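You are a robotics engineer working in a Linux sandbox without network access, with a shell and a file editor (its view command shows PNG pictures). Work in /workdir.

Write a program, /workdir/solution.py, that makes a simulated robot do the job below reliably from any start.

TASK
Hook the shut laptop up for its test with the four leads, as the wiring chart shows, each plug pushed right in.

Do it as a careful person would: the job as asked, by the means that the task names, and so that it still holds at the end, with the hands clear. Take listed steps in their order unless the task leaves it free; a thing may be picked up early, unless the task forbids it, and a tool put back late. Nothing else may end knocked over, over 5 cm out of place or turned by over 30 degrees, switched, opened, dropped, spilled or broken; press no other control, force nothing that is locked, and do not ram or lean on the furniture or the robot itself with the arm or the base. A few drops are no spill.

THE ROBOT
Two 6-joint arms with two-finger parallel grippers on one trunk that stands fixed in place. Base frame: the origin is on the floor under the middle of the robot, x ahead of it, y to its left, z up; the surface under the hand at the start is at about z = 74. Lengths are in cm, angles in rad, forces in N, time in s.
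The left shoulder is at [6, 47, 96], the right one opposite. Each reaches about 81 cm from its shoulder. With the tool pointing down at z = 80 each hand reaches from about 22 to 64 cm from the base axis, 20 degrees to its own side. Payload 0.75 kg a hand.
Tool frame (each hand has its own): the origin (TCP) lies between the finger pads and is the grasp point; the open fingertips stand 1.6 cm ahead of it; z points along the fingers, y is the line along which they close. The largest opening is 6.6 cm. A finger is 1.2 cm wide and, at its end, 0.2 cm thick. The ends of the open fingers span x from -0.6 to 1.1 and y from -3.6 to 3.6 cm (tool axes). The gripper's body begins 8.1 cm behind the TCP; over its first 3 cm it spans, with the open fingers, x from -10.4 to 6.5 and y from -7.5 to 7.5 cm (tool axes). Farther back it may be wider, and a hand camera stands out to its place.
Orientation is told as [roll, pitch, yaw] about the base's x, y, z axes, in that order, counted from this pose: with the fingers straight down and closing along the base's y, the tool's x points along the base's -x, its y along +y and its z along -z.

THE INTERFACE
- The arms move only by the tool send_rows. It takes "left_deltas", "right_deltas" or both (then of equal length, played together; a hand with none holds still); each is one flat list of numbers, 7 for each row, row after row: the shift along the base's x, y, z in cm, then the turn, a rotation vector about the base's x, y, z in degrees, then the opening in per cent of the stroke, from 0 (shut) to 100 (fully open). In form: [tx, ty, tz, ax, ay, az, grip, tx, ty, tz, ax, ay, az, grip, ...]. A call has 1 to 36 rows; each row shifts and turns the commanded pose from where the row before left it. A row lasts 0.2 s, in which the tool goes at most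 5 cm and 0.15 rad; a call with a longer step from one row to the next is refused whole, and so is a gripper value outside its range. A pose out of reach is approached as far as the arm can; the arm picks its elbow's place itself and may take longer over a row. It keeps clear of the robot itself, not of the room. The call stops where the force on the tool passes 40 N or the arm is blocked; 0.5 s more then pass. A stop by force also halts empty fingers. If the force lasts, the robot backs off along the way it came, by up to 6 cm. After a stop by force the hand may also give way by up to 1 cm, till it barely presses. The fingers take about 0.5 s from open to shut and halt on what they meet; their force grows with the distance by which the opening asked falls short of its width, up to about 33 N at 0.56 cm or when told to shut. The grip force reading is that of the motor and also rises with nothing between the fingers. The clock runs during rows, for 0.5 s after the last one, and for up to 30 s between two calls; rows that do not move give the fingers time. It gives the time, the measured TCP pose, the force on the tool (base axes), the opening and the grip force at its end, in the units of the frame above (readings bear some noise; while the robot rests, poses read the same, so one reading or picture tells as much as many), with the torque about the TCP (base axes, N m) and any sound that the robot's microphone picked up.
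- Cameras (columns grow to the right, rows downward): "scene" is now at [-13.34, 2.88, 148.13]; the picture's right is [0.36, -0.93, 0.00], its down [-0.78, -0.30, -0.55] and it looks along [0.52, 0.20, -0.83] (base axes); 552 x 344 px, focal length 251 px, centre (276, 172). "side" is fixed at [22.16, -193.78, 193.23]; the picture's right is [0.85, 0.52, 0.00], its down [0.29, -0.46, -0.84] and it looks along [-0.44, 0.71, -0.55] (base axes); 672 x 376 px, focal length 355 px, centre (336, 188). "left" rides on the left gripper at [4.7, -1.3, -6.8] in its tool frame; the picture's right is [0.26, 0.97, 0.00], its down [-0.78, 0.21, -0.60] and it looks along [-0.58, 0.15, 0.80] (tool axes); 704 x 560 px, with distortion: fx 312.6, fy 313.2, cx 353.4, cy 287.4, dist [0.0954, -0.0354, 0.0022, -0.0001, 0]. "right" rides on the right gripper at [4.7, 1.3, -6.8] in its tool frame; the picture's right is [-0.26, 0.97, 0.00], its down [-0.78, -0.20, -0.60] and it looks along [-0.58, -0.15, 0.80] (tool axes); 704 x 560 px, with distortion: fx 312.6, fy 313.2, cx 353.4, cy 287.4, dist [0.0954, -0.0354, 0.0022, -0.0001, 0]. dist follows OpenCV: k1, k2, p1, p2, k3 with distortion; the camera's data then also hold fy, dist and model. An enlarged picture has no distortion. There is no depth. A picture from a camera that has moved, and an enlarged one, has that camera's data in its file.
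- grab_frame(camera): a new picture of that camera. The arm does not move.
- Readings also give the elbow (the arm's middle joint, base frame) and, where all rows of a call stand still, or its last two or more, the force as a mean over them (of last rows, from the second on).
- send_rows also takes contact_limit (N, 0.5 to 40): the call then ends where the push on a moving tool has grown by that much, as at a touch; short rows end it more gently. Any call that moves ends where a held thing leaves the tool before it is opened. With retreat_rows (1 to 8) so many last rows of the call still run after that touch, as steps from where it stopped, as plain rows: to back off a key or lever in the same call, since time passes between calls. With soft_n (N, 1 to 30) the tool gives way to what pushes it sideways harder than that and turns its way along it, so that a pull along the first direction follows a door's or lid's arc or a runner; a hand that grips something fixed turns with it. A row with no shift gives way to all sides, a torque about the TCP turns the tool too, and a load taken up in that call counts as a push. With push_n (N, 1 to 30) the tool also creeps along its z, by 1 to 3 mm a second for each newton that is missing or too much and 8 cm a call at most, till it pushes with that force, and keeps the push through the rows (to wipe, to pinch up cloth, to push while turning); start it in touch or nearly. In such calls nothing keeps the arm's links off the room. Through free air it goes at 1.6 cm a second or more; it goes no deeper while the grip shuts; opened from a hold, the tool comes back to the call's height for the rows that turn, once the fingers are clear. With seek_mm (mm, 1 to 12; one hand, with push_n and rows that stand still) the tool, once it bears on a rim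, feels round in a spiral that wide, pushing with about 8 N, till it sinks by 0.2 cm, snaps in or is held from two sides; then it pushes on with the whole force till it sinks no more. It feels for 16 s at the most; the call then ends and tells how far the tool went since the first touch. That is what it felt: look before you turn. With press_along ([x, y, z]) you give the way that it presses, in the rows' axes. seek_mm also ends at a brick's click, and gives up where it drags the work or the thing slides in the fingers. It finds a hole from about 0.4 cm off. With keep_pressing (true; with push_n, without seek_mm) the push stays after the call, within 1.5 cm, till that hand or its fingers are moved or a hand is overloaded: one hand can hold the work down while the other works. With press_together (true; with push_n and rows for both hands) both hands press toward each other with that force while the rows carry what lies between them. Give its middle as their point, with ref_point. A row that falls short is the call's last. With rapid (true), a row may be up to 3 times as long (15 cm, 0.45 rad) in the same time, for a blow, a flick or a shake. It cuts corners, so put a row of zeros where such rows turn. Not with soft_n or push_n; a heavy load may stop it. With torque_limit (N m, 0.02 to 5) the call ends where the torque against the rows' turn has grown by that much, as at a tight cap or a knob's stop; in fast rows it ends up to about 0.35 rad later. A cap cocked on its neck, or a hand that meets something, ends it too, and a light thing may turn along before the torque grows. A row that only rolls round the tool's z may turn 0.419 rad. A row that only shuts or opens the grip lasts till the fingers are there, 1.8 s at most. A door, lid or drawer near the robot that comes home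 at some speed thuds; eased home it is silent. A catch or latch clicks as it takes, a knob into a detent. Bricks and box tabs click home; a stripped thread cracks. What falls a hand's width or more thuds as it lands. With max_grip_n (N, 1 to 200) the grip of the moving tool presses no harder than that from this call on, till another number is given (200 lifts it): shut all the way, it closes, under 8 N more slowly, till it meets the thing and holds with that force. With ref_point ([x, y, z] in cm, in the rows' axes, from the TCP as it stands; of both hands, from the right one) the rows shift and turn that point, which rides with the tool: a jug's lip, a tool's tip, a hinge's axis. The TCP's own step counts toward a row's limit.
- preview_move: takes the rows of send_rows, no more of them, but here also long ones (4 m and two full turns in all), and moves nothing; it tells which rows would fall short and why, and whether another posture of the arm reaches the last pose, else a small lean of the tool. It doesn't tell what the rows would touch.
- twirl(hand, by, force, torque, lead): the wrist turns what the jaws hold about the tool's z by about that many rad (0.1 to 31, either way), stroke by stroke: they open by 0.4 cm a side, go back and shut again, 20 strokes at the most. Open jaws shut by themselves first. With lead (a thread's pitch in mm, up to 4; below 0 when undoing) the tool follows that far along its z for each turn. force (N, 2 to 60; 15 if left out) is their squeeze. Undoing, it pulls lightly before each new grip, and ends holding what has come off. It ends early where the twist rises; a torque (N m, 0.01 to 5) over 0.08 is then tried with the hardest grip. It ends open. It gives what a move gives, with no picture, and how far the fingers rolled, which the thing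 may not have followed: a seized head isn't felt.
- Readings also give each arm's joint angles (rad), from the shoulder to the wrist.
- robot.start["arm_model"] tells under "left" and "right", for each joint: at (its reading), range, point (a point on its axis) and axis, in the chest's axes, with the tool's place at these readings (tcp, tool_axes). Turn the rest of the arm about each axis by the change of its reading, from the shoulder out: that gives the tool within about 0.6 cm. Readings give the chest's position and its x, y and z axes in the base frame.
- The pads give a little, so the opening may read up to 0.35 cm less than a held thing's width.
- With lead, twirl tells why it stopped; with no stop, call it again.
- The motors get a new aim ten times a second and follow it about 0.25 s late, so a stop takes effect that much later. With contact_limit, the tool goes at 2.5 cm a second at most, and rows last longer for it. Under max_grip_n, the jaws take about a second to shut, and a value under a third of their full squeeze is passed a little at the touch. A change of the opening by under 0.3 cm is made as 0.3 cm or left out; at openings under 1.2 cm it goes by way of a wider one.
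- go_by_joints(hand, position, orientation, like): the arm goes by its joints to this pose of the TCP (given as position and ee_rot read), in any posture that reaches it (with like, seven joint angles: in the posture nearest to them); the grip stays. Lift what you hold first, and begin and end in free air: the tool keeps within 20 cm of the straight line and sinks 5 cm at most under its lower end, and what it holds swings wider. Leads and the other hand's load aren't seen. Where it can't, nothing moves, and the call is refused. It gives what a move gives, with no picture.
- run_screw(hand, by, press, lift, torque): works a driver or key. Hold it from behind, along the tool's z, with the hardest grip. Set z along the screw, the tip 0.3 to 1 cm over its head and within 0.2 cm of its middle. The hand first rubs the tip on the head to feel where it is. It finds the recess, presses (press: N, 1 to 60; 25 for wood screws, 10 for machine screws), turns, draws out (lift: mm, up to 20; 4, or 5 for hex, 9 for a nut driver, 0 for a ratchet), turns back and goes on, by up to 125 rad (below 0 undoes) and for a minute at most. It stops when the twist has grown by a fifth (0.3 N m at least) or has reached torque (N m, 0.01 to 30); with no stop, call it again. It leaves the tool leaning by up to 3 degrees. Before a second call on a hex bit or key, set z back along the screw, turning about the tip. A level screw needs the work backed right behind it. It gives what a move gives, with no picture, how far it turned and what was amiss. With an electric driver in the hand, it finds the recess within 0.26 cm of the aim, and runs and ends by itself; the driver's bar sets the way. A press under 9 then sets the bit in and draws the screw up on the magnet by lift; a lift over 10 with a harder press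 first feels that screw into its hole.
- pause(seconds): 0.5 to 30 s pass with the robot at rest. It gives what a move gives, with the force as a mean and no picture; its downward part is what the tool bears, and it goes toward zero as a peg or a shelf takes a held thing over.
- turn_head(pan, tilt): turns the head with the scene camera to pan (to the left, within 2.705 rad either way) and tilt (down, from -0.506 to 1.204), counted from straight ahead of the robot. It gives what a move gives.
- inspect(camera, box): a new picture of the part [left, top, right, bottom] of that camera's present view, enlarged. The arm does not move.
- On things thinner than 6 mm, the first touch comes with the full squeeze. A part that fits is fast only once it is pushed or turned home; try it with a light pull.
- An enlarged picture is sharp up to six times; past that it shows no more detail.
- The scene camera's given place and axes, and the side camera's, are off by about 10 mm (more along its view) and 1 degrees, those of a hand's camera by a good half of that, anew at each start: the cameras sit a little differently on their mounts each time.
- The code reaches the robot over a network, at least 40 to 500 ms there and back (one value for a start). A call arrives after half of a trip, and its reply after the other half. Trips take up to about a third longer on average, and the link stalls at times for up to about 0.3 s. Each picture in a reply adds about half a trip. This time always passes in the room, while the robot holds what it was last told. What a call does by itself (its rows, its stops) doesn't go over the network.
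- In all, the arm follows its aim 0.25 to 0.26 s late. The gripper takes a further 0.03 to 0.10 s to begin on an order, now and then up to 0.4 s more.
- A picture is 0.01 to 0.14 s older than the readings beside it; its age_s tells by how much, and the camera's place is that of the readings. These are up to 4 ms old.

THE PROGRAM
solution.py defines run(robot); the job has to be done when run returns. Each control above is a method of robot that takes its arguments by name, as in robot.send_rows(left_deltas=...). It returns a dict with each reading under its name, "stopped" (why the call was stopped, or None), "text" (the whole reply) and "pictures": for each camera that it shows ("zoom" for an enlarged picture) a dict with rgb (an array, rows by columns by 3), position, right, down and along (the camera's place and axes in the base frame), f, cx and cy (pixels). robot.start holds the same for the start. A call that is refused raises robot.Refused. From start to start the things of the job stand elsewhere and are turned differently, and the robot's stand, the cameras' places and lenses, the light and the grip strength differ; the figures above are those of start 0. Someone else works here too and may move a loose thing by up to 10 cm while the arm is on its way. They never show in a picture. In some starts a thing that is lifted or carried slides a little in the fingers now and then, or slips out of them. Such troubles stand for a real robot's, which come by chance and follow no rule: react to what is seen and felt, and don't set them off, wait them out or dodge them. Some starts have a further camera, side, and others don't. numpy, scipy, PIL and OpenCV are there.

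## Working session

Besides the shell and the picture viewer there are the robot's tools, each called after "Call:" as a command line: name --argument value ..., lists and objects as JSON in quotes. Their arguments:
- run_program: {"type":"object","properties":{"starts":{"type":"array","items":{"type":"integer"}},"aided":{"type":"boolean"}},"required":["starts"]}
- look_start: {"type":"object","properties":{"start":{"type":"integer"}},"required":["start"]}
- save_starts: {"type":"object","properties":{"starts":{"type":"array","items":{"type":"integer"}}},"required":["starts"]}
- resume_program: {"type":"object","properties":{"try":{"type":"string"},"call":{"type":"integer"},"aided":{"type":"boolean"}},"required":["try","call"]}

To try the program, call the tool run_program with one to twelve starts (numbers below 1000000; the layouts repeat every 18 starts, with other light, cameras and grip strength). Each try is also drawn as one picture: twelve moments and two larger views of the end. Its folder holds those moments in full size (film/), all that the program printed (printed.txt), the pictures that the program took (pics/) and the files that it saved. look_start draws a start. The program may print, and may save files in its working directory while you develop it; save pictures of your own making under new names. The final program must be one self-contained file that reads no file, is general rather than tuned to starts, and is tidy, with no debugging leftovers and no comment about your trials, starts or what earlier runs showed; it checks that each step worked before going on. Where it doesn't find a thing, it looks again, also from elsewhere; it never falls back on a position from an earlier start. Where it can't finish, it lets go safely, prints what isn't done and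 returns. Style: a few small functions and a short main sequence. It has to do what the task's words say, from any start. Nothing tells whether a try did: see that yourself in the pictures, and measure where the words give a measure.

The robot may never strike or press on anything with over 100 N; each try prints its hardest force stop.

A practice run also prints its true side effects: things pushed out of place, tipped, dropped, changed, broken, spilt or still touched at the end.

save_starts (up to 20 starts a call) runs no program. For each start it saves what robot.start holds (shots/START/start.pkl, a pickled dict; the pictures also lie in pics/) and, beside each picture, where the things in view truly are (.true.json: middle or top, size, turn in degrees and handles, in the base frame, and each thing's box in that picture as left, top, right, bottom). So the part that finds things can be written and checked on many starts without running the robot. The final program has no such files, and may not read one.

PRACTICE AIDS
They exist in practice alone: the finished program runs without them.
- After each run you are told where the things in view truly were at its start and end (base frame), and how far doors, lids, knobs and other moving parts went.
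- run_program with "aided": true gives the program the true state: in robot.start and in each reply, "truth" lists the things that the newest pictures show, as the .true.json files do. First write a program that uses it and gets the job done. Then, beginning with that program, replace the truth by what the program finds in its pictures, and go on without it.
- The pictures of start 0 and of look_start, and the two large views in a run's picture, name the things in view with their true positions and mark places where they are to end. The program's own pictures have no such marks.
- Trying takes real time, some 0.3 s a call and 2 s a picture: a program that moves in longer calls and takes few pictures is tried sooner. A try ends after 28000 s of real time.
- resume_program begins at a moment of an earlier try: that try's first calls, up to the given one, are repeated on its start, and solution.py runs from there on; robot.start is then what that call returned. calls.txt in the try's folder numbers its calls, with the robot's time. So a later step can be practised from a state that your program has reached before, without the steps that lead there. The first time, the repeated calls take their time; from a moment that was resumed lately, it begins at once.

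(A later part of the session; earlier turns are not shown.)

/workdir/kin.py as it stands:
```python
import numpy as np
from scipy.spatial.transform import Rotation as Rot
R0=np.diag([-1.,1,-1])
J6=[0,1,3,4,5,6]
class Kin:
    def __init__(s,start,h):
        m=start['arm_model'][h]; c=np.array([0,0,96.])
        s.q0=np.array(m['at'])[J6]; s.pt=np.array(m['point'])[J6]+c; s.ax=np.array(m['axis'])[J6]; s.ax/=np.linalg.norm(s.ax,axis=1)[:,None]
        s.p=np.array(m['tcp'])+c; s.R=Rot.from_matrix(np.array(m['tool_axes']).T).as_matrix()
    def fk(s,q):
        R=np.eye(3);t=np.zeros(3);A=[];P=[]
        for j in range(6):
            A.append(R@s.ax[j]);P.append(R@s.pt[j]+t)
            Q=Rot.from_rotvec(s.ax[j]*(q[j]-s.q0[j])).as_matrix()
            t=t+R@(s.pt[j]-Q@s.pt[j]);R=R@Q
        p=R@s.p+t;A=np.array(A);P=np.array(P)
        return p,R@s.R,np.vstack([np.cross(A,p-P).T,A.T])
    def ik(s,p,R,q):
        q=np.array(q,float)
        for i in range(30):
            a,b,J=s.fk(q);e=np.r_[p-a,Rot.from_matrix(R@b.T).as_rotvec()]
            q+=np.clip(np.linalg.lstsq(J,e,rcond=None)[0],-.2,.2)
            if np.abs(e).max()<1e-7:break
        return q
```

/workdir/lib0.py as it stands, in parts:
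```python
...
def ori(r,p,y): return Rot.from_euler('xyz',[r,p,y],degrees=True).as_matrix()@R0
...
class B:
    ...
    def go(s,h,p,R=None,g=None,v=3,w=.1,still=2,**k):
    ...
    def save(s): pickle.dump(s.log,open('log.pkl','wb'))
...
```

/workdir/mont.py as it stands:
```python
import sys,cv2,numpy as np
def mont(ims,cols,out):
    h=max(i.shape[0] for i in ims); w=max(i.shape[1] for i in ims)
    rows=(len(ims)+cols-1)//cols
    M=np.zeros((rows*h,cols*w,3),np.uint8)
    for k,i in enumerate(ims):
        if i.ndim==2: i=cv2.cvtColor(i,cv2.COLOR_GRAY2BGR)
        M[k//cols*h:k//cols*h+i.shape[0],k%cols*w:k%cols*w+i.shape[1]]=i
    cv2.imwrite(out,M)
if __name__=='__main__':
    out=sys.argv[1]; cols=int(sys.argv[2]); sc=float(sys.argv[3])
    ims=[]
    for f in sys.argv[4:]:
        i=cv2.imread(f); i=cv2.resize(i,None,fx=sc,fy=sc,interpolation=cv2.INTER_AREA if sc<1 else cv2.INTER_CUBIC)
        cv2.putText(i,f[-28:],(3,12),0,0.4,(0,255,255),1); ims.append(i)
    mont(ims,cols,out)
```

View /workdir/v/a.png

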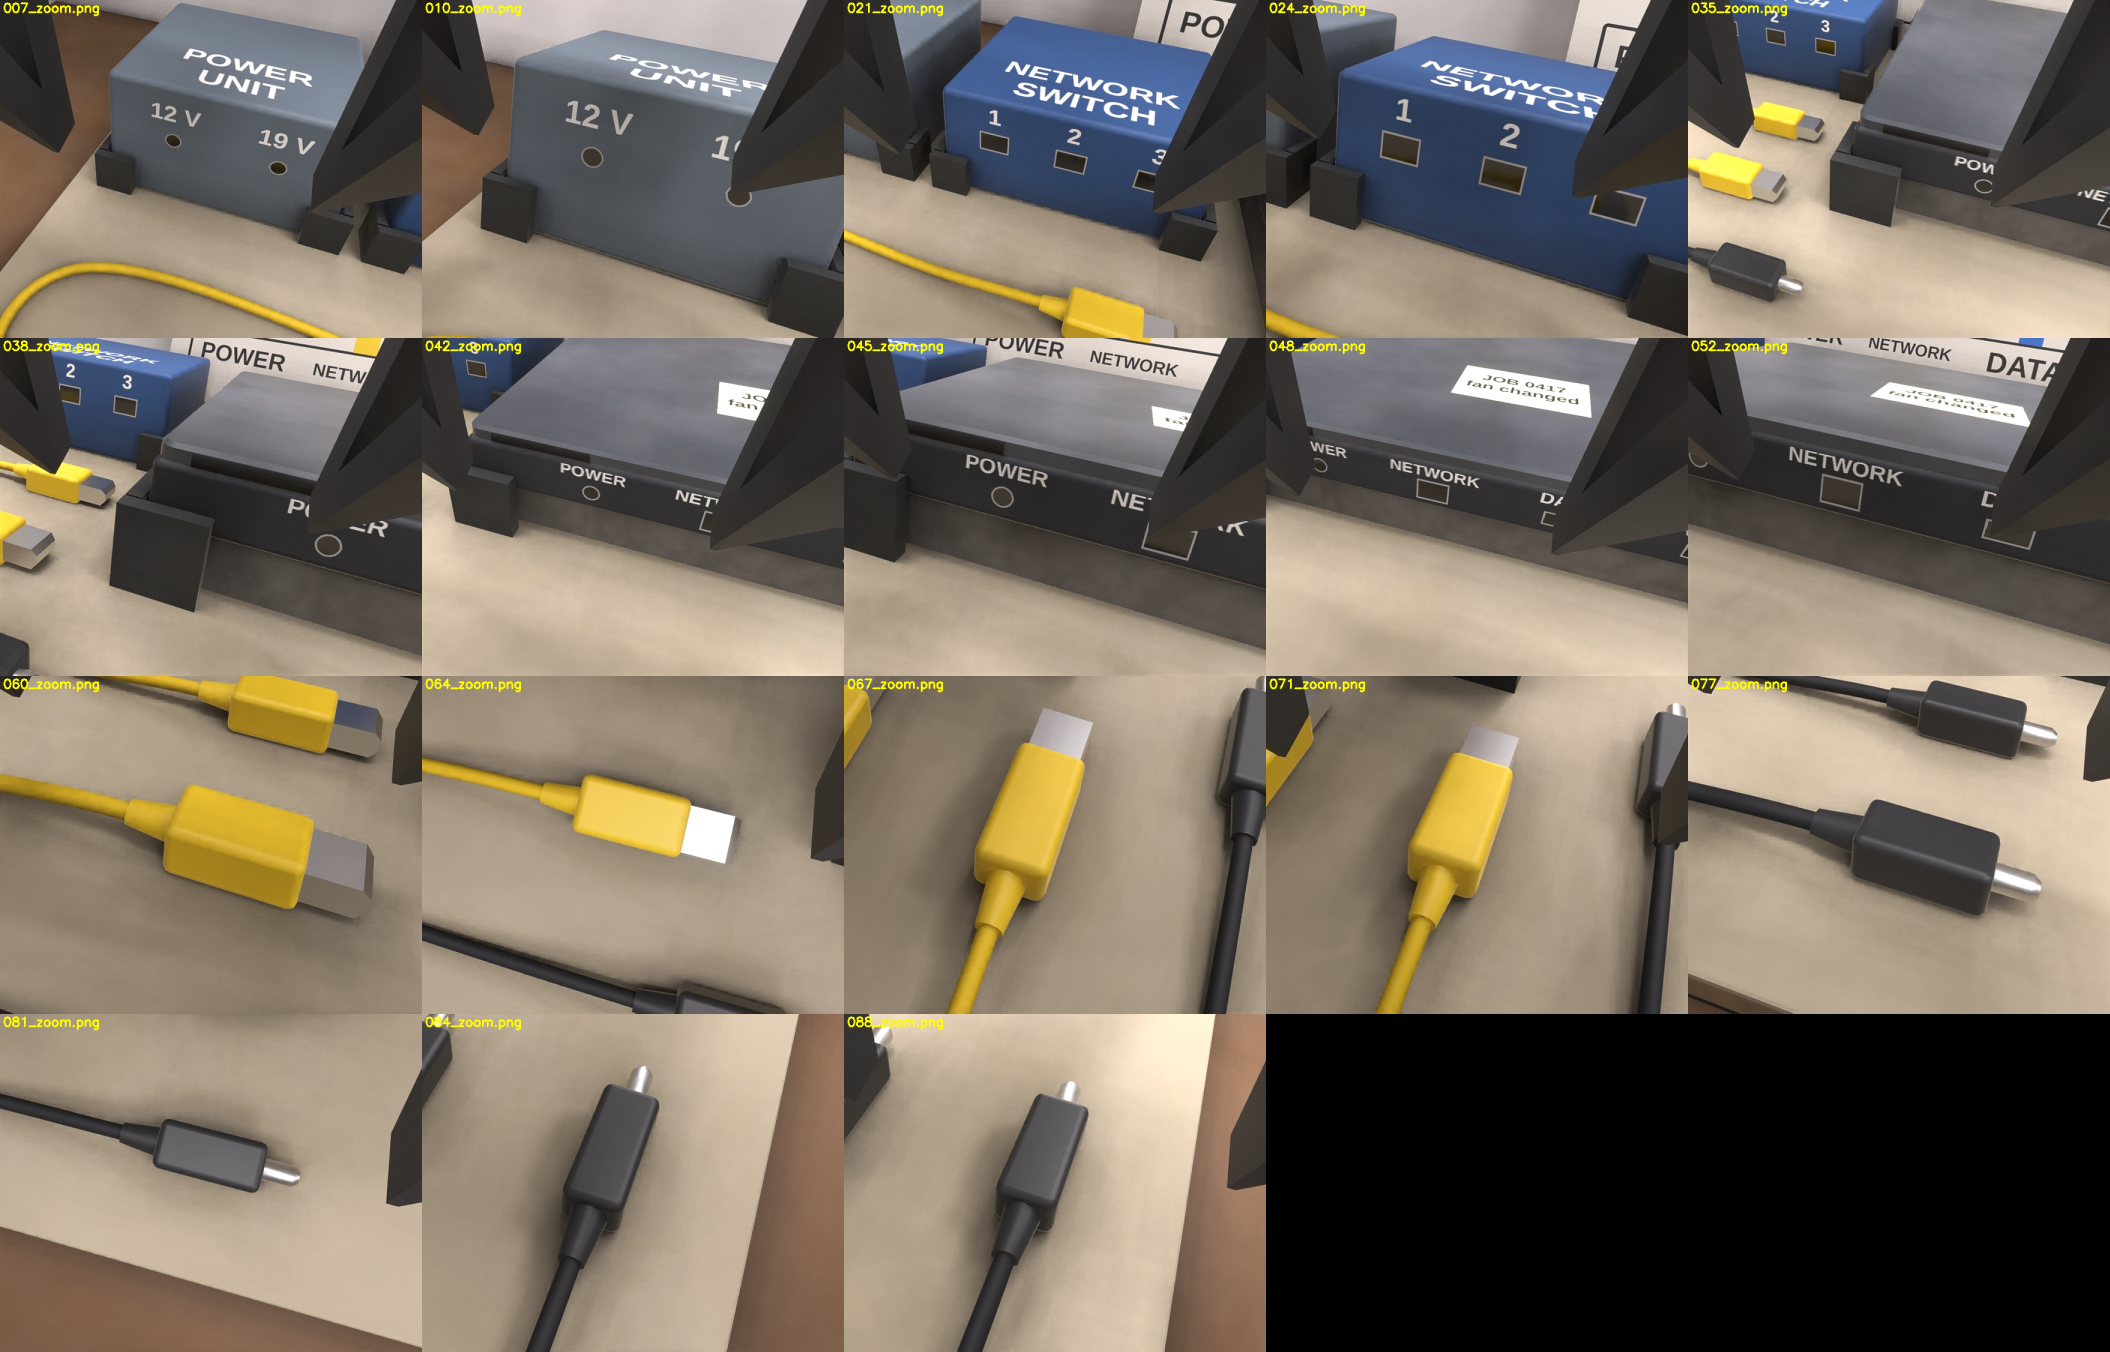

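View /workdir/v/b.png

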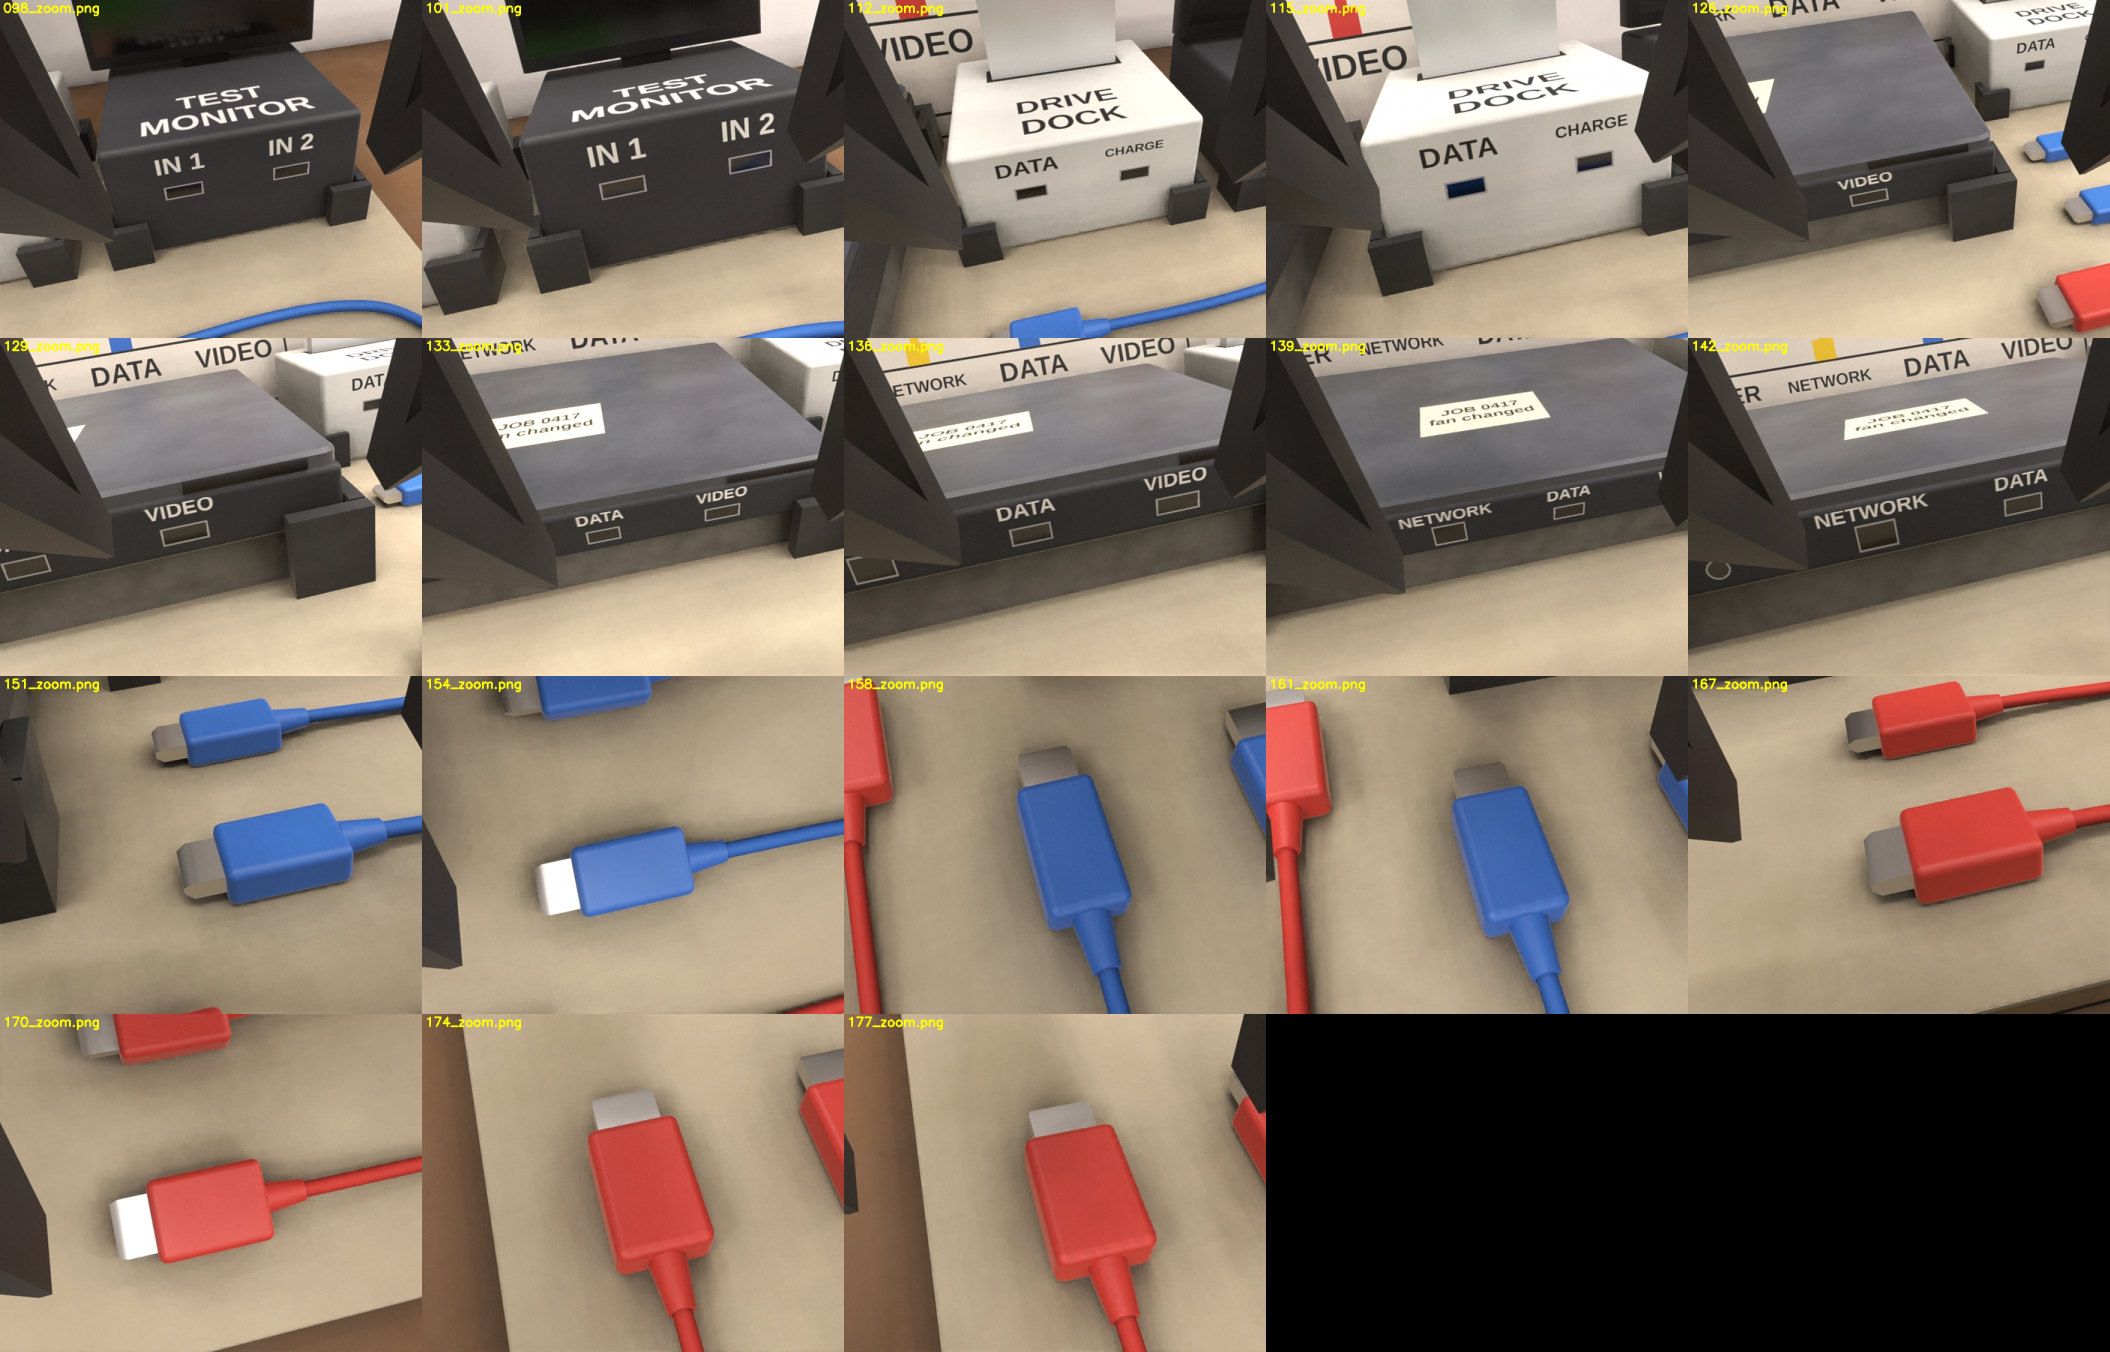

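```bash
cd /workdir; python3 -c "
import json,glob
seen={}
for f in glob.glob('shots/*/pics/*.true.json'):
    for t in json.load(open(f))['things']:
        seen.setdefault(t['name'],t)
for k,t in seen.items(): print(k,t.get('size'),t.get('foot_top_z'))
"; cat lib0.py > solution.py; cat >> solution.py <<'E'
def run(robot):
    b=B(robot); s=robot.start
    x,y=45.8,-5.0
    b.go('right',[24,-58,104],ori(0,0,0),v=4.9,still=0)
    for h,sg in(('left',1),('right',-1)):
        if h=='right': b.go('left',[24,58,104],ori(0,0,0),v=4.9,still=0)
        b.go(h,[x-10,y+sg*2,88],ori(0,20,0))
        for g in (100,75,50,25,10,0):
            b.go(h,[x-10,y+sg*2,80],ori(0,20,0),g=g,still=4)
            robot.grab_frame(camera=h)
            robot.inspect(camera=h,box=[176,140,528,420])
        b.go(h,[x-10,y+sg*2,92],ori(0,0,0),g=100)
    b.go('right',[38,-8,92],ori(0,0,0),g=25)
    b.go('left',[38,12,92],ori(0,-50,-90))
    robot.inspect(camera='left',box=[176,200,528,480])
    b.go('right',[38,-8,92],ori(0,0,90),g=25)
    robot.inspect(camera='left',box=[176,200,528,480])
    b.save()
E
```

```text
black power lead None None
black power plug [1.3, 1.2, 4.8] [74.8, 76.0]
yellow network lead None None
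yellow network plug [1.5, 1.3, 5.1] [74.8, 76.1]
blue data lead None None
blue data plug [1.7, 1.0, 4.7] [74.8, 75.8]
red video lead None None
red video plug [2.0, 1.1, 4.7] [74.8, 75.9]
shut laptop [28.0, 19.0, 3.0] [77.2, 80.2]
beige work board [88.0, 34.0, 4.1] [74.0, 78.1]
drive dock [11.2, 10.0, 11.8] [74.8, 86.6]
test monitor [12.6, 10.0, 14.6] [74.8, 89.4]
network switch [12.4, 10.0, 5.8] [74.8, 80.6]
power unit [11.2, 10.0, 6.6] [74.8, 81.4]
wiring chart [42.0, 10.8, 29.5] [74.0, 103.5]
```

Call:
run_program --starts '[11]' --aided true

```text
start 11: the program ran to its end; ended at 54 s after 47 calls; force stops 0; side effects: none; picture: runs/006_start11/film.png
truly, at the start (base frame, cm): black power lead middle [34.6, 26.2, 75.1]; black power plug middle [37.1, 11.4, 75.4], turned -180.0 degrees; black power plug middle [32.1, 11.4, 75.4], turned 180.0 degrees; yellow network lead middle [44.0, 27.9, 75.1]; yellow network plug middle [46.5, 14.8, 75.4], turned 180.0 degrees; yellow network plug middle [41.5, 14.8, 75.4], turned -180.0 degrees; blue data lead middle [44.0, -37.9, 75.0]; blue data plug middle [46.5, -25.0, 75.3], turned 0.0 degrees; blue data plug middle [41.5, -25.0, 75.3], turned 0.0 degrees; red video lead middle [34.6, -36.2, 75.0]; red video plug middle [37.1, -21.5, 75.3], turned 0.0 degrees; red video plug middle [32.1, -21.5, 75.3], turned 0.0 degrees; shut laptop middle [51.8, -5.0, 78.7], turned -90.0 degrees; beige work board middle [45.8, -5.0, 76.0], turned -90.0 degrees; network switch middle [56.6, 17.6, 77.7], turned -90.0 degrees; drive dock middle [56.6, -27.6, 80.7], turned -90.0 degrees
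truly, at the end (base frame, cm): black power lead middle [34.6, 26.2, 75.1]; black power plug middle [37.1, 11.4, 75.4], turned -180.0 degrees; black power plug middle [32.1, 11.4, 75.4], turned 180.0 degrees; yellow network lead middle [44.0, 27.9, 75.1]; yellow network plug middle [46.5, 14.8, 75.4], turned 180.0 degrees; yellow network plug middle [41.5, 14.8, 75.4], turned -180.0 degrees; blue data lead middle [44.0, -37.9, 75.0]; blue data plug middle [46.5, -25.0, 75.3], turned 0.0 degrees; blue data plug middle [41.5, -25.0, 75.3], turned 0.0 degrees; red video lead middle [34.6, -36.2, 75.0]; red video plug middle [37.1, -21.5, 75.3], turned 0.0 degrees; red video plug middle [32.1, -21.5, 75.3], turned 0.0 degrees; shut laptop middle [51.8, -5.0, 78.7], turned -90.0 degrees; beige work board middle [45.8, -5.0, 76.0], turned -90.0 degrees; network switch middle [56.6, 17.6, 77.7], turned -90.0 degrees; drive dock middle [56.6, -27.6, 80.7], turned -90.0 degrees
GO right [ 24 -58 104] err [-0.5   0.02  0.54] [ 1.09 -0.12 -0.17] F [-1.4, 0.7, 0.0] w 6.59 None 2.4 []
GO left [35.8 -3.  88. ] err [-1.6   1.98  2.95] [ 0.15 -3.61 -0.45] F [-1.1, 2.5, 0.6] w 6.59 None 4.4 []
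GO left [35.8 -3.  80. ] err [-1.64  1.95  3.04] [ 0.01 -3.61  0.46] F [2.5, -2.6, 1.8] w 6.59 None 6.5 []
GO left [35.8 -3.  80. ] err [-1.65  2.    2.89] [ 0.13 -3.5   0.54] F [0.6, -1.9, 0.3] w 5.0 None 8.6 []
GO left [35.8 -3.  80. ] err [-1.75  2.11  2.92] [ 0.5  -3.21  0.35] F [-2.8, 3.0, -0.5] w 3.29 None 10.8 []
GO left [35.8 -3.  80. ] err [-1.75  2.11  2.5 ] [ 0.51 -3.38  0.53] F [2.9, -5.8, 0.8] w 1.59 None 13.0 []
GO left [35.8 -3.  80. ] err [-1.81  2.21  2.67] [ 0.67 -3.09  0.36] F [-2.9, 5.1, -0.7] w 0.59 None 15.2 []
GO left [35.8 -3.  80. ] err [-1.83  2.17  2.27] [ 0.51 -3.21  0.64] F [2.6, -3.6, -0.2] w 0.0 None 17.4 []
GO left [35.8 -3.  92. ] err [-1.49  1.91  1.74] [ 1.43 -2.7  -0.2 ] F [2.3, -5.3, 0.6] w 6.59 None 19.7 []
GO left [ 24  58 104] err [-1.86  1.34  3.3 ] [-1.6  -3.1   0.19] F [-1.6, -1.1, -1.7] w 6.59 None 22.9 []
GO right [35.8 -7.  88. ] err [-0.22 -0.57 -0.14] [-0.49 -0.12 -0.34] F [-4.1, -3.7, -0.8] w 6.59 None 27.8 []
GO right [35.8 -7.  80. ] err [-0.02 -0.25  0.44] [-0.   -0.52 -0.63] F [0.6, 0.3, 0.2] w 6.59 None 29.8 []
GO right [35.8 -7.  80. ] err [-0.04 -0.29  0.33] [-0.11 -0.52 -0.48] F [-0.4, -0.8, 0.8] w 5.0 None 32.0 []
GO right [35.8 -7.  80. ] err [-0.11 -0.28  0.21] [ 0.05 -0.41 -0.65] F [0.9, 1.5, 1.0] w 3.29 None 34.1 []
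GO right [35.8 -7.  80. ] err [-0.22 -0.43  0.1 ] [-0.38 -0.12 -0.49] F [-1.7, -1.5, 1.3] w 1.7 None 36.3 []
GO right [35.8 -7.  80. ] err [-0.15 -0.35  0.05] [-0.16 -0.29 -0.57] F [0.2, 0.6, 0.6] w 0.59 None 38.5 []
GO right [35.8 -7.  80. ] err [-0.22 -0.35  0.04] [-0.22 -0.06 -0.61] F [-0.6, -1.5, 0.3] w 0.0 None 40.7 []
GO right [35.8 -7.  92. ] err [-0.21 -0.45 -0.98] [-0.8   0.4  -0.11] F [3.6, 4.0, 0.4] w 6.59 None 43.1 []
GO right [38 -8 92] err [-0.59 -0.63 -0.57] [-0.69  0.29 -0.28] F [-2.1, -3.3, -0.8] w 1.66 None 44.3 []
GO left [38 12 92] err [-1.93  1.98  3.14] [-3.14  1.87 -0.55] F [-3.1, 1.7, 0.9] w 6.59 None 48.9 []
GO right [38 -8 92] err [-0.31 -0.36 -0.33] [-0.28  1.78 -0.22] F [-2.5, -1.8, -0.3] w 1.66 None 53.3 []
```

```bash
cd /workdir/runs/006_start11/pics; grep ^GO ../printed.txt | grep -o "w [0-9.]*" | tr '\n' ' '; python3 -c "
import cv2,sys,glob,numpy as np
sys.path.insert(0,'/workdir')
from mont import mont
fs=[f for f in sorted(glob.glob('*.png')) if not f.startswith('000')]
print(fs)
ims=[]
for f in [fs[i] for i in (0,6,7,12,18,19,24,25)]:
    i=cv2.imread(f)[::-1,::-1].copy(); i=(255*(i/255.)**.55).astype(np.uint8); cv2.putText(i,f,(5,20),0,.7,(0,255,255),2); ims.append(i)
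mont(ims,3,'/workdir/v/a.png')"
```

```text
w 6.59 w 6.59 w 6.59 w 5.0 w 3.29 w 1.59 w 0.59 w 0.0 w 6.59 w 6.59 w 6.59 w 6.59 w 5.0 w 3.29 w 1.7 w 0.59 w 0.0 w 6.59 w 1.66 w 6.59 w 1.66 ['005_left.png', '006_zoom.png', '008_left.png', '009_zoom.png', '011_left.png', '012_zoom.png', '015_left.png', '016_zoom.png', '018_left.png', '019_zoom.png', '021_left.png', '022_zoom.png', '029_right.png', '030_zoom.png', '032_right.png', '033_zoom.png', '036_right.png', '037_zoom.png', '039_right.png', '040_zoom.png', '042_right.png', '043_zoom.png', '046_right.png', '047_zoom.png', '052_zoom.png', '054_zoom.png']
```

View /workdir/v/a.png

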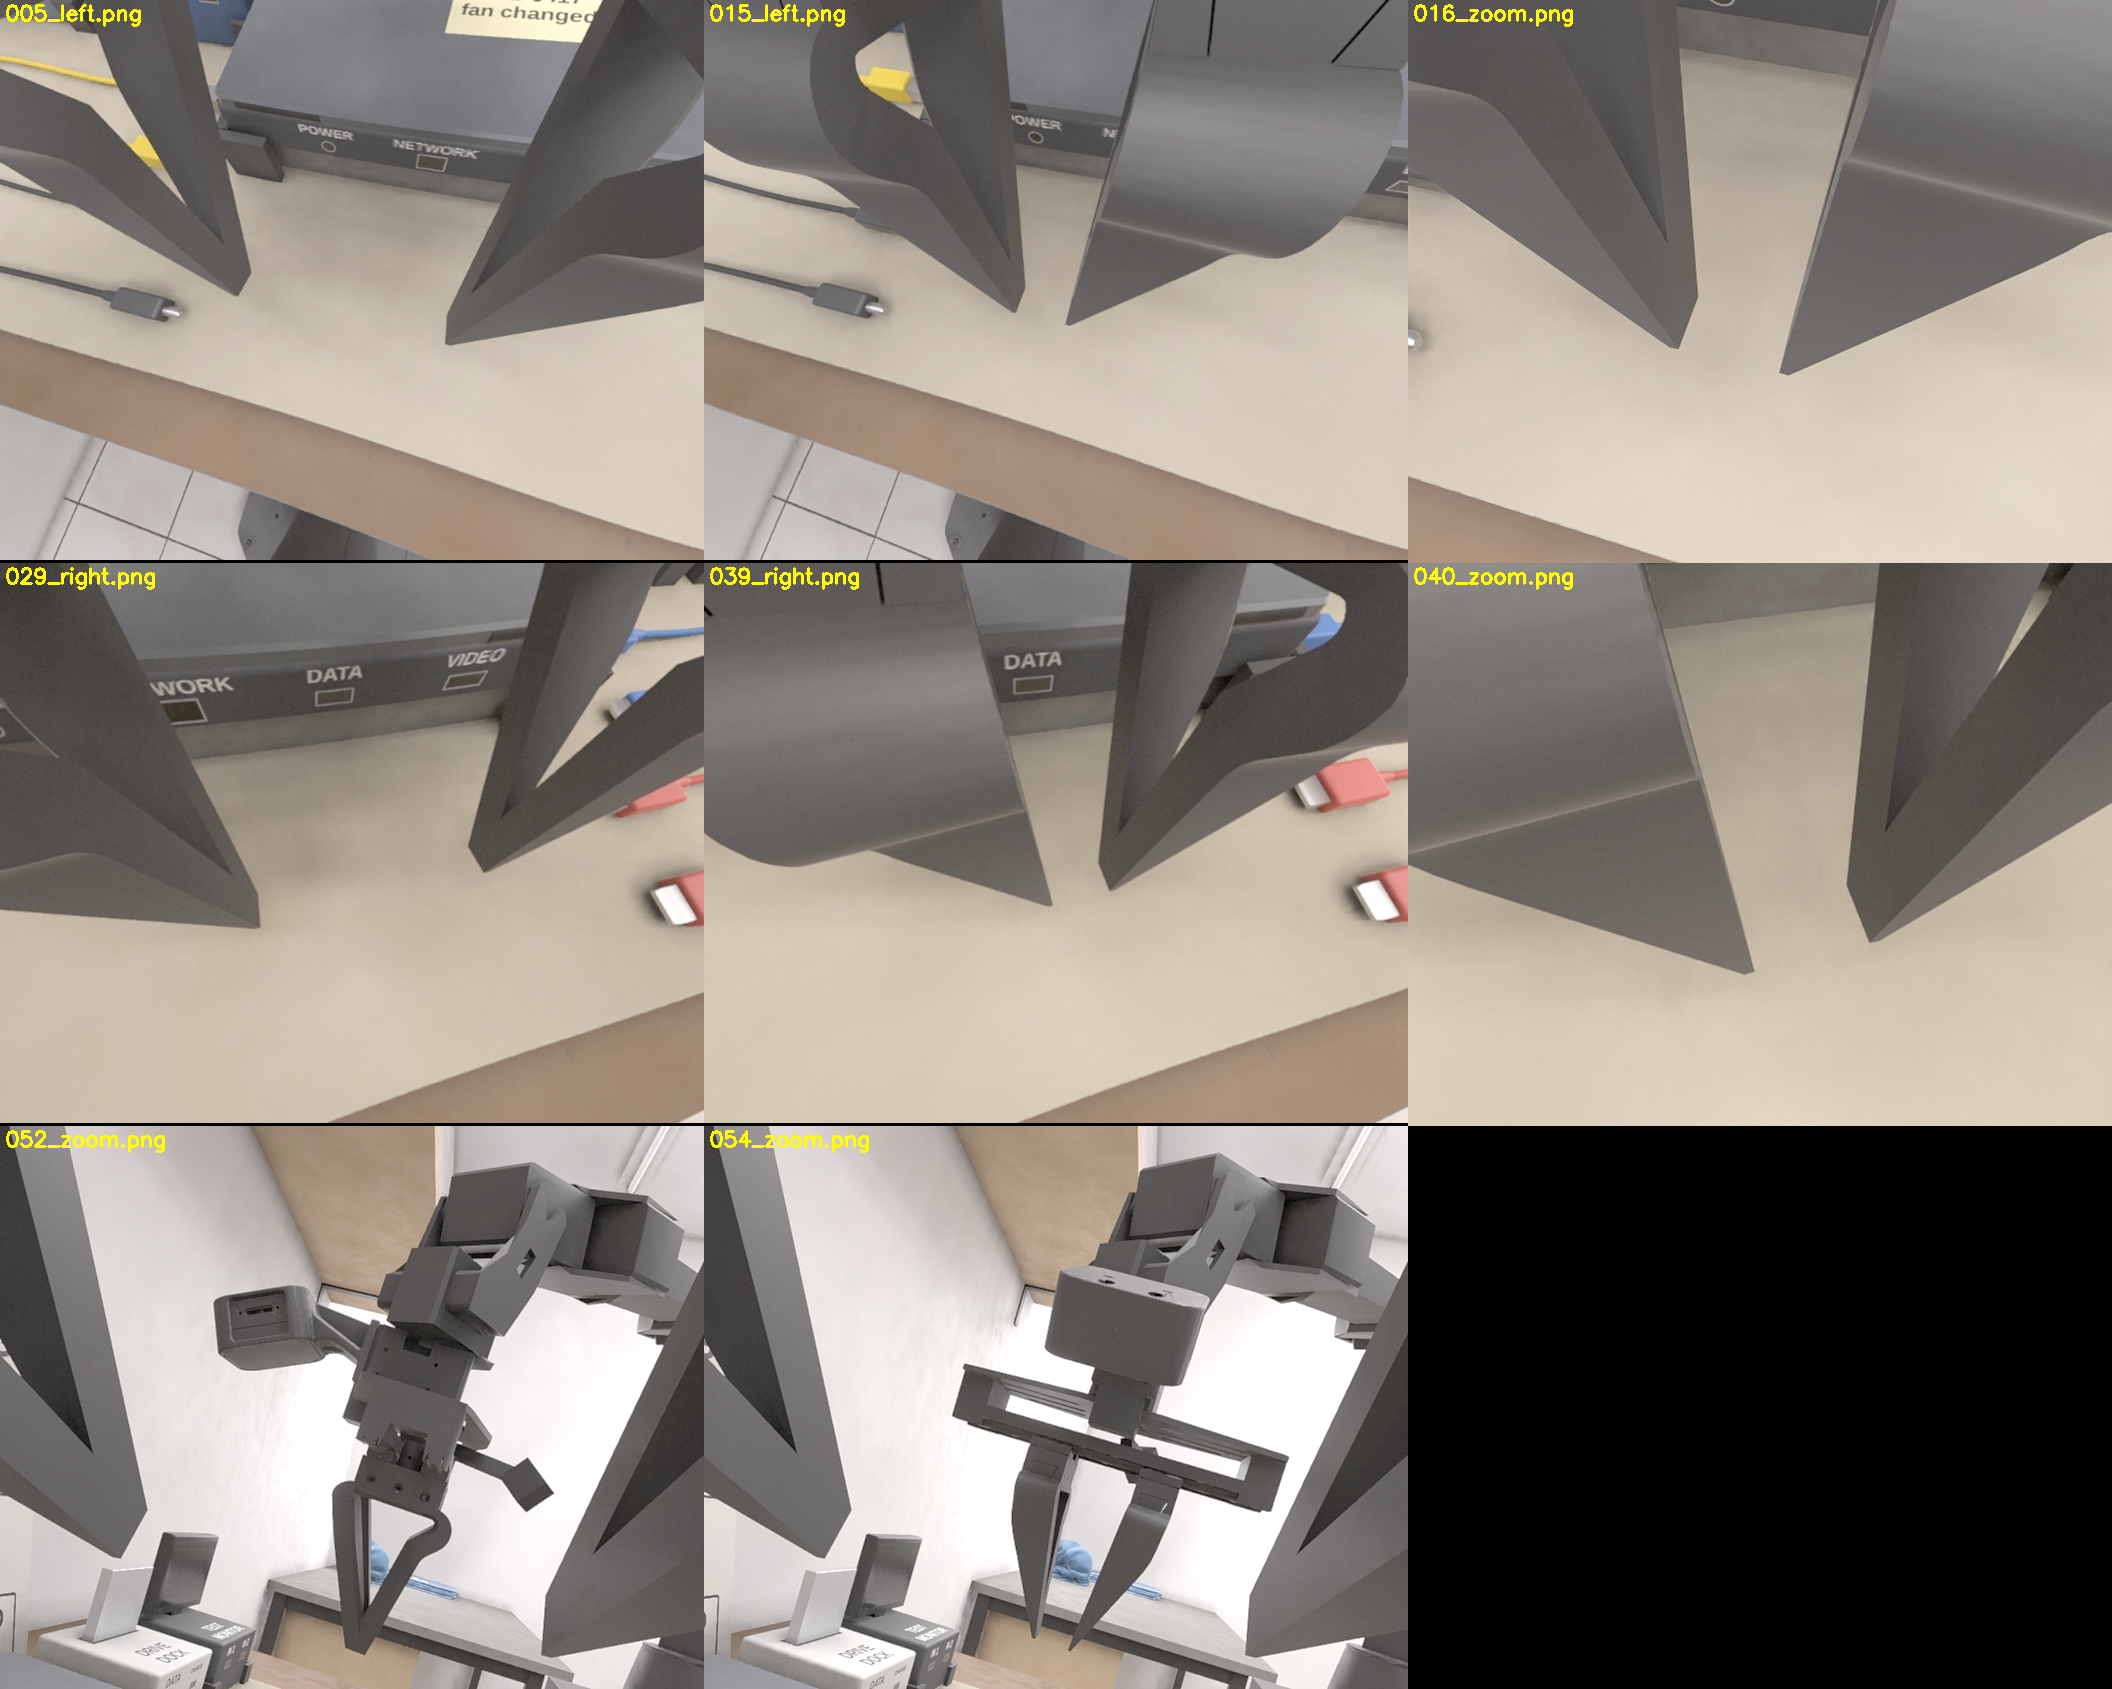

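```bash
cd /workdir; cat > dev.py <<'E'
import json,glob,cv2,pickle,numpy as np
from mont import mont
np.set_printoptions(precision=2,suppress=True,linewidth=180)
def loadpic(f):
    f=f.replace('.png','').replace('.json','')
    p=json.load(open(f+'.json'))
    for k in('position','right','down','along','dist'):
        if k in p: p[k]=np.array(p[k],float)
    p['rgb']=cv2.imread(f+'.png')[:,:,::-1].copy()
    return p
E
cat > fingfit.py <<'E'
from dev import *
from kin import *
from scipy.optimize import least_squares
L=pickle.load(open('runs/006_start11/log.pkl','rb'))
fs=sorted(glob.glob('runs/006_start11/pics/*zoom.png'))[:12]
W=[6.59,5.0,3.29,1.59,.59,0,6.59,5.0,3.29,1.7,.59,0]
idx=list(range(2,8))+list(range(11,17))
for f,w,i in zip(fs,W,idx):
    p=loadpic(f);h=L[i][0];r=L[i][3]
    P=np.array(r[h+'_position']);R=Rot.from_euler('xyz',r[h+'_ee_rot']).as_matrix()@R0
    g=cv2.GaussianBlur(p['rgb'][:,:,0],(0,0),1)
    m=(g<105).astype(np.uint8)
    cs,_=cv2.findContours(m,cv2.RETR_LIST,cv2.CHAIN_APPROX_NONE)
    print(f[-12:],w,p['f'],p['cx'],p['cy'],p['rgb'].shape,R.T@(p['position']-P))
    for c in cs:
        if len(c)>300:
            a=cv2.approxPolyDP(c,1.5,True)[:,0]
            print('   ',[tuple(int(v) for v in x) for x in a if x[1]<470][:14])
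E
python3 fingfit.py
```

```text
006_zoom.png 6.59 640.6 354.5 296.7 (563, 704, 3) [ 4.71 -1.17 -6.88]
    [(0, 178), (703, 467), (683, 434), (684, 431), (703, 450), (703, 315), (587, 248), (580, 250), (555, 297), (412, 462), (406, 461), (400, 463), (382, 461), (378, 463)]
    [(449, 0), (685, 76), (703, 80), (703, 42), (697, 38), (688, 39), (681, 37), (675, 30), (663, 31), (648, 27), (637, 29), (637, 25), (632, 29), (628, 26)]
009_zoom.png 5.0 640.6 354.5 296.7 (563, 704, 3) [ 4.74 -1.16 -6.87]
    [(0, 213), (703, 336), (544, 239), (535, 238), (511, 289), (315, 468), (300, 466), (298, 462), (296, 465), (290, 466), (282, 459), (284, 457), (278, 454), (281, 458)]
    [(456, 1), (484, 12), (703, 82), (703, 70), (695, 64), (675, 61), (657, 52), (652, 53), (637, 46), (611, 46), (609, 43), (602, 42), (601, 39), (593, 41)]
012_zoom.png 3.29 640.6 354.5 296.7 (563, 704, 3) [ 4.71 -1.18 -6.85]
    [(0, 262), (703, 363), (493, 227), (484, 227), (463, 275), (486, 460), (363, 465), (352, 465), (348, 460), (341, 457), (334, 458), (330, 455), (324, 456), (322, 454)]
    [(428, 0), (703, 87), (703, 62), (700, 58), (701, 54), (692, 55), (688, 53), (688, 50), (678, 51), (665, 46), (663, 49), (659, 43), (649, 42), (647, 39)]
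016_zoom.png 1.59 640.6 354.5 296.7 (563, 704, 3) [ 4.7  -1.16 -6.86]
    [(0, 331), (703, 376), (654, 364), (440, 215), (433, 215), (414, 264), (428, 451), (268, 430), (331, 190), (324, 188), (78, 295), (22, 324)]
    [(488, 14), (703, 84), (703, 77), (699, 70), (687, 72), (686, 68), (663, 65), (659, 60), (650, 60), (640, 54), (629, 55), (626, 51), (622, 52), (619, 48)]
019_zoom.png 0.59 640.6 354.5 296.7 (563, 704, 3) [ 4.75 -1.19 -6.85]
    [(703, 377), (651, 365), (641, 365), (634, 369), (629, 368), (416, 212), (402, 207), (384, 259), (349, 460), (350, 430), (348, 420), (339, 414), (338, 407), (364, 200)]
    [(483, 19), (515, 31), (703, 90), (700, 77), (692, 79), (690, 75), (683, 75), (681, 72), (676, 73), (672, 71), (667, 73), (660, 68), (650, 68), (647, 62)]
022_zoom.png 0 640.6 354.5 296.7 (563, 704, 3) [ 4.73 -1.15 -6.87]
    [(703, 381), (662, 371), (649, 371), (636, 378), (617, 380), (403, 217), (389, 203), (377, 201), (369, 209), (190, 318), (142, 353), (127, 359), (104, 354), (88, 354)]
    [(434, 0), (703, 87), (703, 70), (687, 68), (682, 64), (668, 62), (663, 57), (657, 57), (653, 54), (647, 55), (644, 52), (625, 46), (606, 48), (601, 40)]
030_zoom.png 6.59 640.6 354.5 296.7 (563, 704, 3) [ 4.66  1.26 -6.7 ]
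    [(703, 122), (551, 108), (537, 111), (542, 178), (664, 426), (665, 431), (655, 435), (621, 437), (615, 440), (564, 443), (553, 447), (538, 447), (536, 445), (530, 448)]
033_zoom.png 5.0 640.6 354.5 296.7 (563, 704, 3) [ 4.66  1.24 -6.75]
    [(703, 154), (491, 123), (477, 126), (485, 190), (589, 440), (590, 446), (586, 448), (560, 449), (530, 455), (506, 455), (500, 459), (489, 460), (478, 456), (451, 459)]
037_zoom.png 3.29 640.6 354.5 296.7 (563, 704, 3) [ 4.68  1.26 -6.72]
    [(703, 198), (426, 138), (416, 140), (415, 143), (427, 203), (509, 448), (511, 460), (496, 464), (490, 462), (486, 464), (484, 459), (477, 455), (475, 451), (472, 452)]
040_zoom.png 1.7 640.6 354.5 296.7 (563, 704, 3) [ 4.66  1.25 -6.7 ]
    [(703, 261), (631, 234), (373, 153), (365, 152), (359, 154), (365, 184), (401, 316), (438, 464), (427, 464), (423, 469), (418, 465), (413, 468), (410, 465), (410, 468)]
043_zoom.png 0.59 640.6 354.5 296.7 (563, 704, 3) [ 4.64  1.27 -6.72]
    [(0, 343), (703, 265), (624, 285), (557, 253), (333, 162), (326, 161), (319, 164), (324, 357), (322, 363), (291, 371), (300, 232), (278, 174), (267, 177)]
047_zoom.png 0 640.6 354.5 296.7 (563, 704, 3) [ 4.68  1.26 -6.74]
    [(0, 361), (703, 345), (665, 303), (645, 289), (623, 281), (551, 298), (502, 268), (309, 172), (306, 168), (292, 170), (286, 177)]
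```

```bash
cd /workdir; cat > fingfit2.py <<'E'
from dev import *
from kin import *
from scipy.optimize import least_squares
L=pickle.load(open('runs/006_start11/log.pkl','rb'))
fs=sorted(glob.glob('runs/006_start11/pics/*zoom.png'))[:12]
fr=sorted(glob.glob('runs/006_start11/pics/0[0-4][0-9]_[lr]*.png'))[2:]
W=[6.59,5.0,3.29,1.59,.59,0,6.59,5.0,3.29,1.7,.59,0]
idx=list(range(2,8))+list(range(11,17))
import sys
V=[]
for f,f2,w,i in zip(fs,fr,W,idx):
  for ff in (f,f2):
    p=loadpic(ff);h=L[i][0];r=L[i][3]
    R=Rot.from_euler('xyz',r[h+'_ee_rot']).as_matrix()@R0
    im=p['rgb']
    if 'dist' in p: im=cv2.undistort(im,np.array([[p['f'],0,p['cx']],[0,p['fy'],p['cy']],[0,0,1]]),p['dist'],None,np.array([[p['f'],0,p['cx']],[0,p['f'],p['cy']],[0,0,1]]))
    V.append(dict(h=h,w=w,R=R.T@np.array([p['right'],p['down'],p['along']]).T,f=p['f'],c=np.array([p['cx'],p['cy']]),im=im))
print(V[0]['R'],V[-1]['R'])
pickle.dump(V,open('v/fing.pkl','wb'))
obs=[(0,'A',1,(580,250)),(1,'A',1,(535,238)),(2,'A',1,(484,227)),(3,'A',1,(433,215)),(4,'A',1,(402,207)),(0,'B',1,(555,297)),(1,'B',1,(511,289)),(2,'B',1,(463,275)),(3,'B',1,(414,264)),(4,'B',1,(384,259)),(3,'A',-1,(331,190)),
(6,'A',1,(537,111)),(7,'A',1,(477,126)),(8,'A',1,(415,141)),(9,'A',1,(359,154)),(6,'B',1,(542,178)),(7,'B',1,(485,190)),(8,'B',1,(427,203)),(10,'B',-1,(300,232)),(10,'A',-1,(278,174))]
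def res(x):
    o=[]
    for k,n,s,u in obs:
        v=V[2*k];t=x[:3] if k<6 else x[3:6]
        P=x[6:9] if n=='A' else x[9:12]
        P=np.array([P[0],s*(P[1]+v['w']/2),P[2]])
        c=v['R'].T@(P-t);o+=list(v['c']+v['f']*c[:2]/c[2]-u)
    return np.r_[o,(x[:6]-[4.7,-1.3,-6.8,4.7,1.3,-6.8])*.3]
r=least_squares(res,[4.7,-1.3,-6.8,4.7,1.3,-6.8,.3,0,1.6,-.6,0,1.6]);print(r.x,r.fun)
E
python3 fingfit2.py
```

```text
[[ 0.26 -0.78 -0.58]
 [ 0.97  0.2   0.15]
 [-0.   -0.6   0.8 ]] [[-0.26 -0.78 -0.58]
 [ 0.97 -0.21 -0.15]
 [-0.   -0.6   0.8 ]]
[ 5.11 -1.62 -7.02  4.29  1.76 -6.58  0.68  0.02  1.72 -0.25 -0.01  1.62] [-0.05 -0.39 -0.4   0.08  0.93 -0.84  0.46 -0.41  0.08  0.   -0.31  0.49 -0.02 -2.01  0.1   1.16 -0.42  1.74 -0.59 -0.15  0.17  0.34 -0.39  0.06  0.03 -0.32  0.07 -0.39  0.05
  1.    0.1  -1.42  0.5  -0.41 -0.51 -0.11 -0.1   0.67  0.25  0.96  0.12 -0.1  -0.07 -0.12  0.14  0.07]
```

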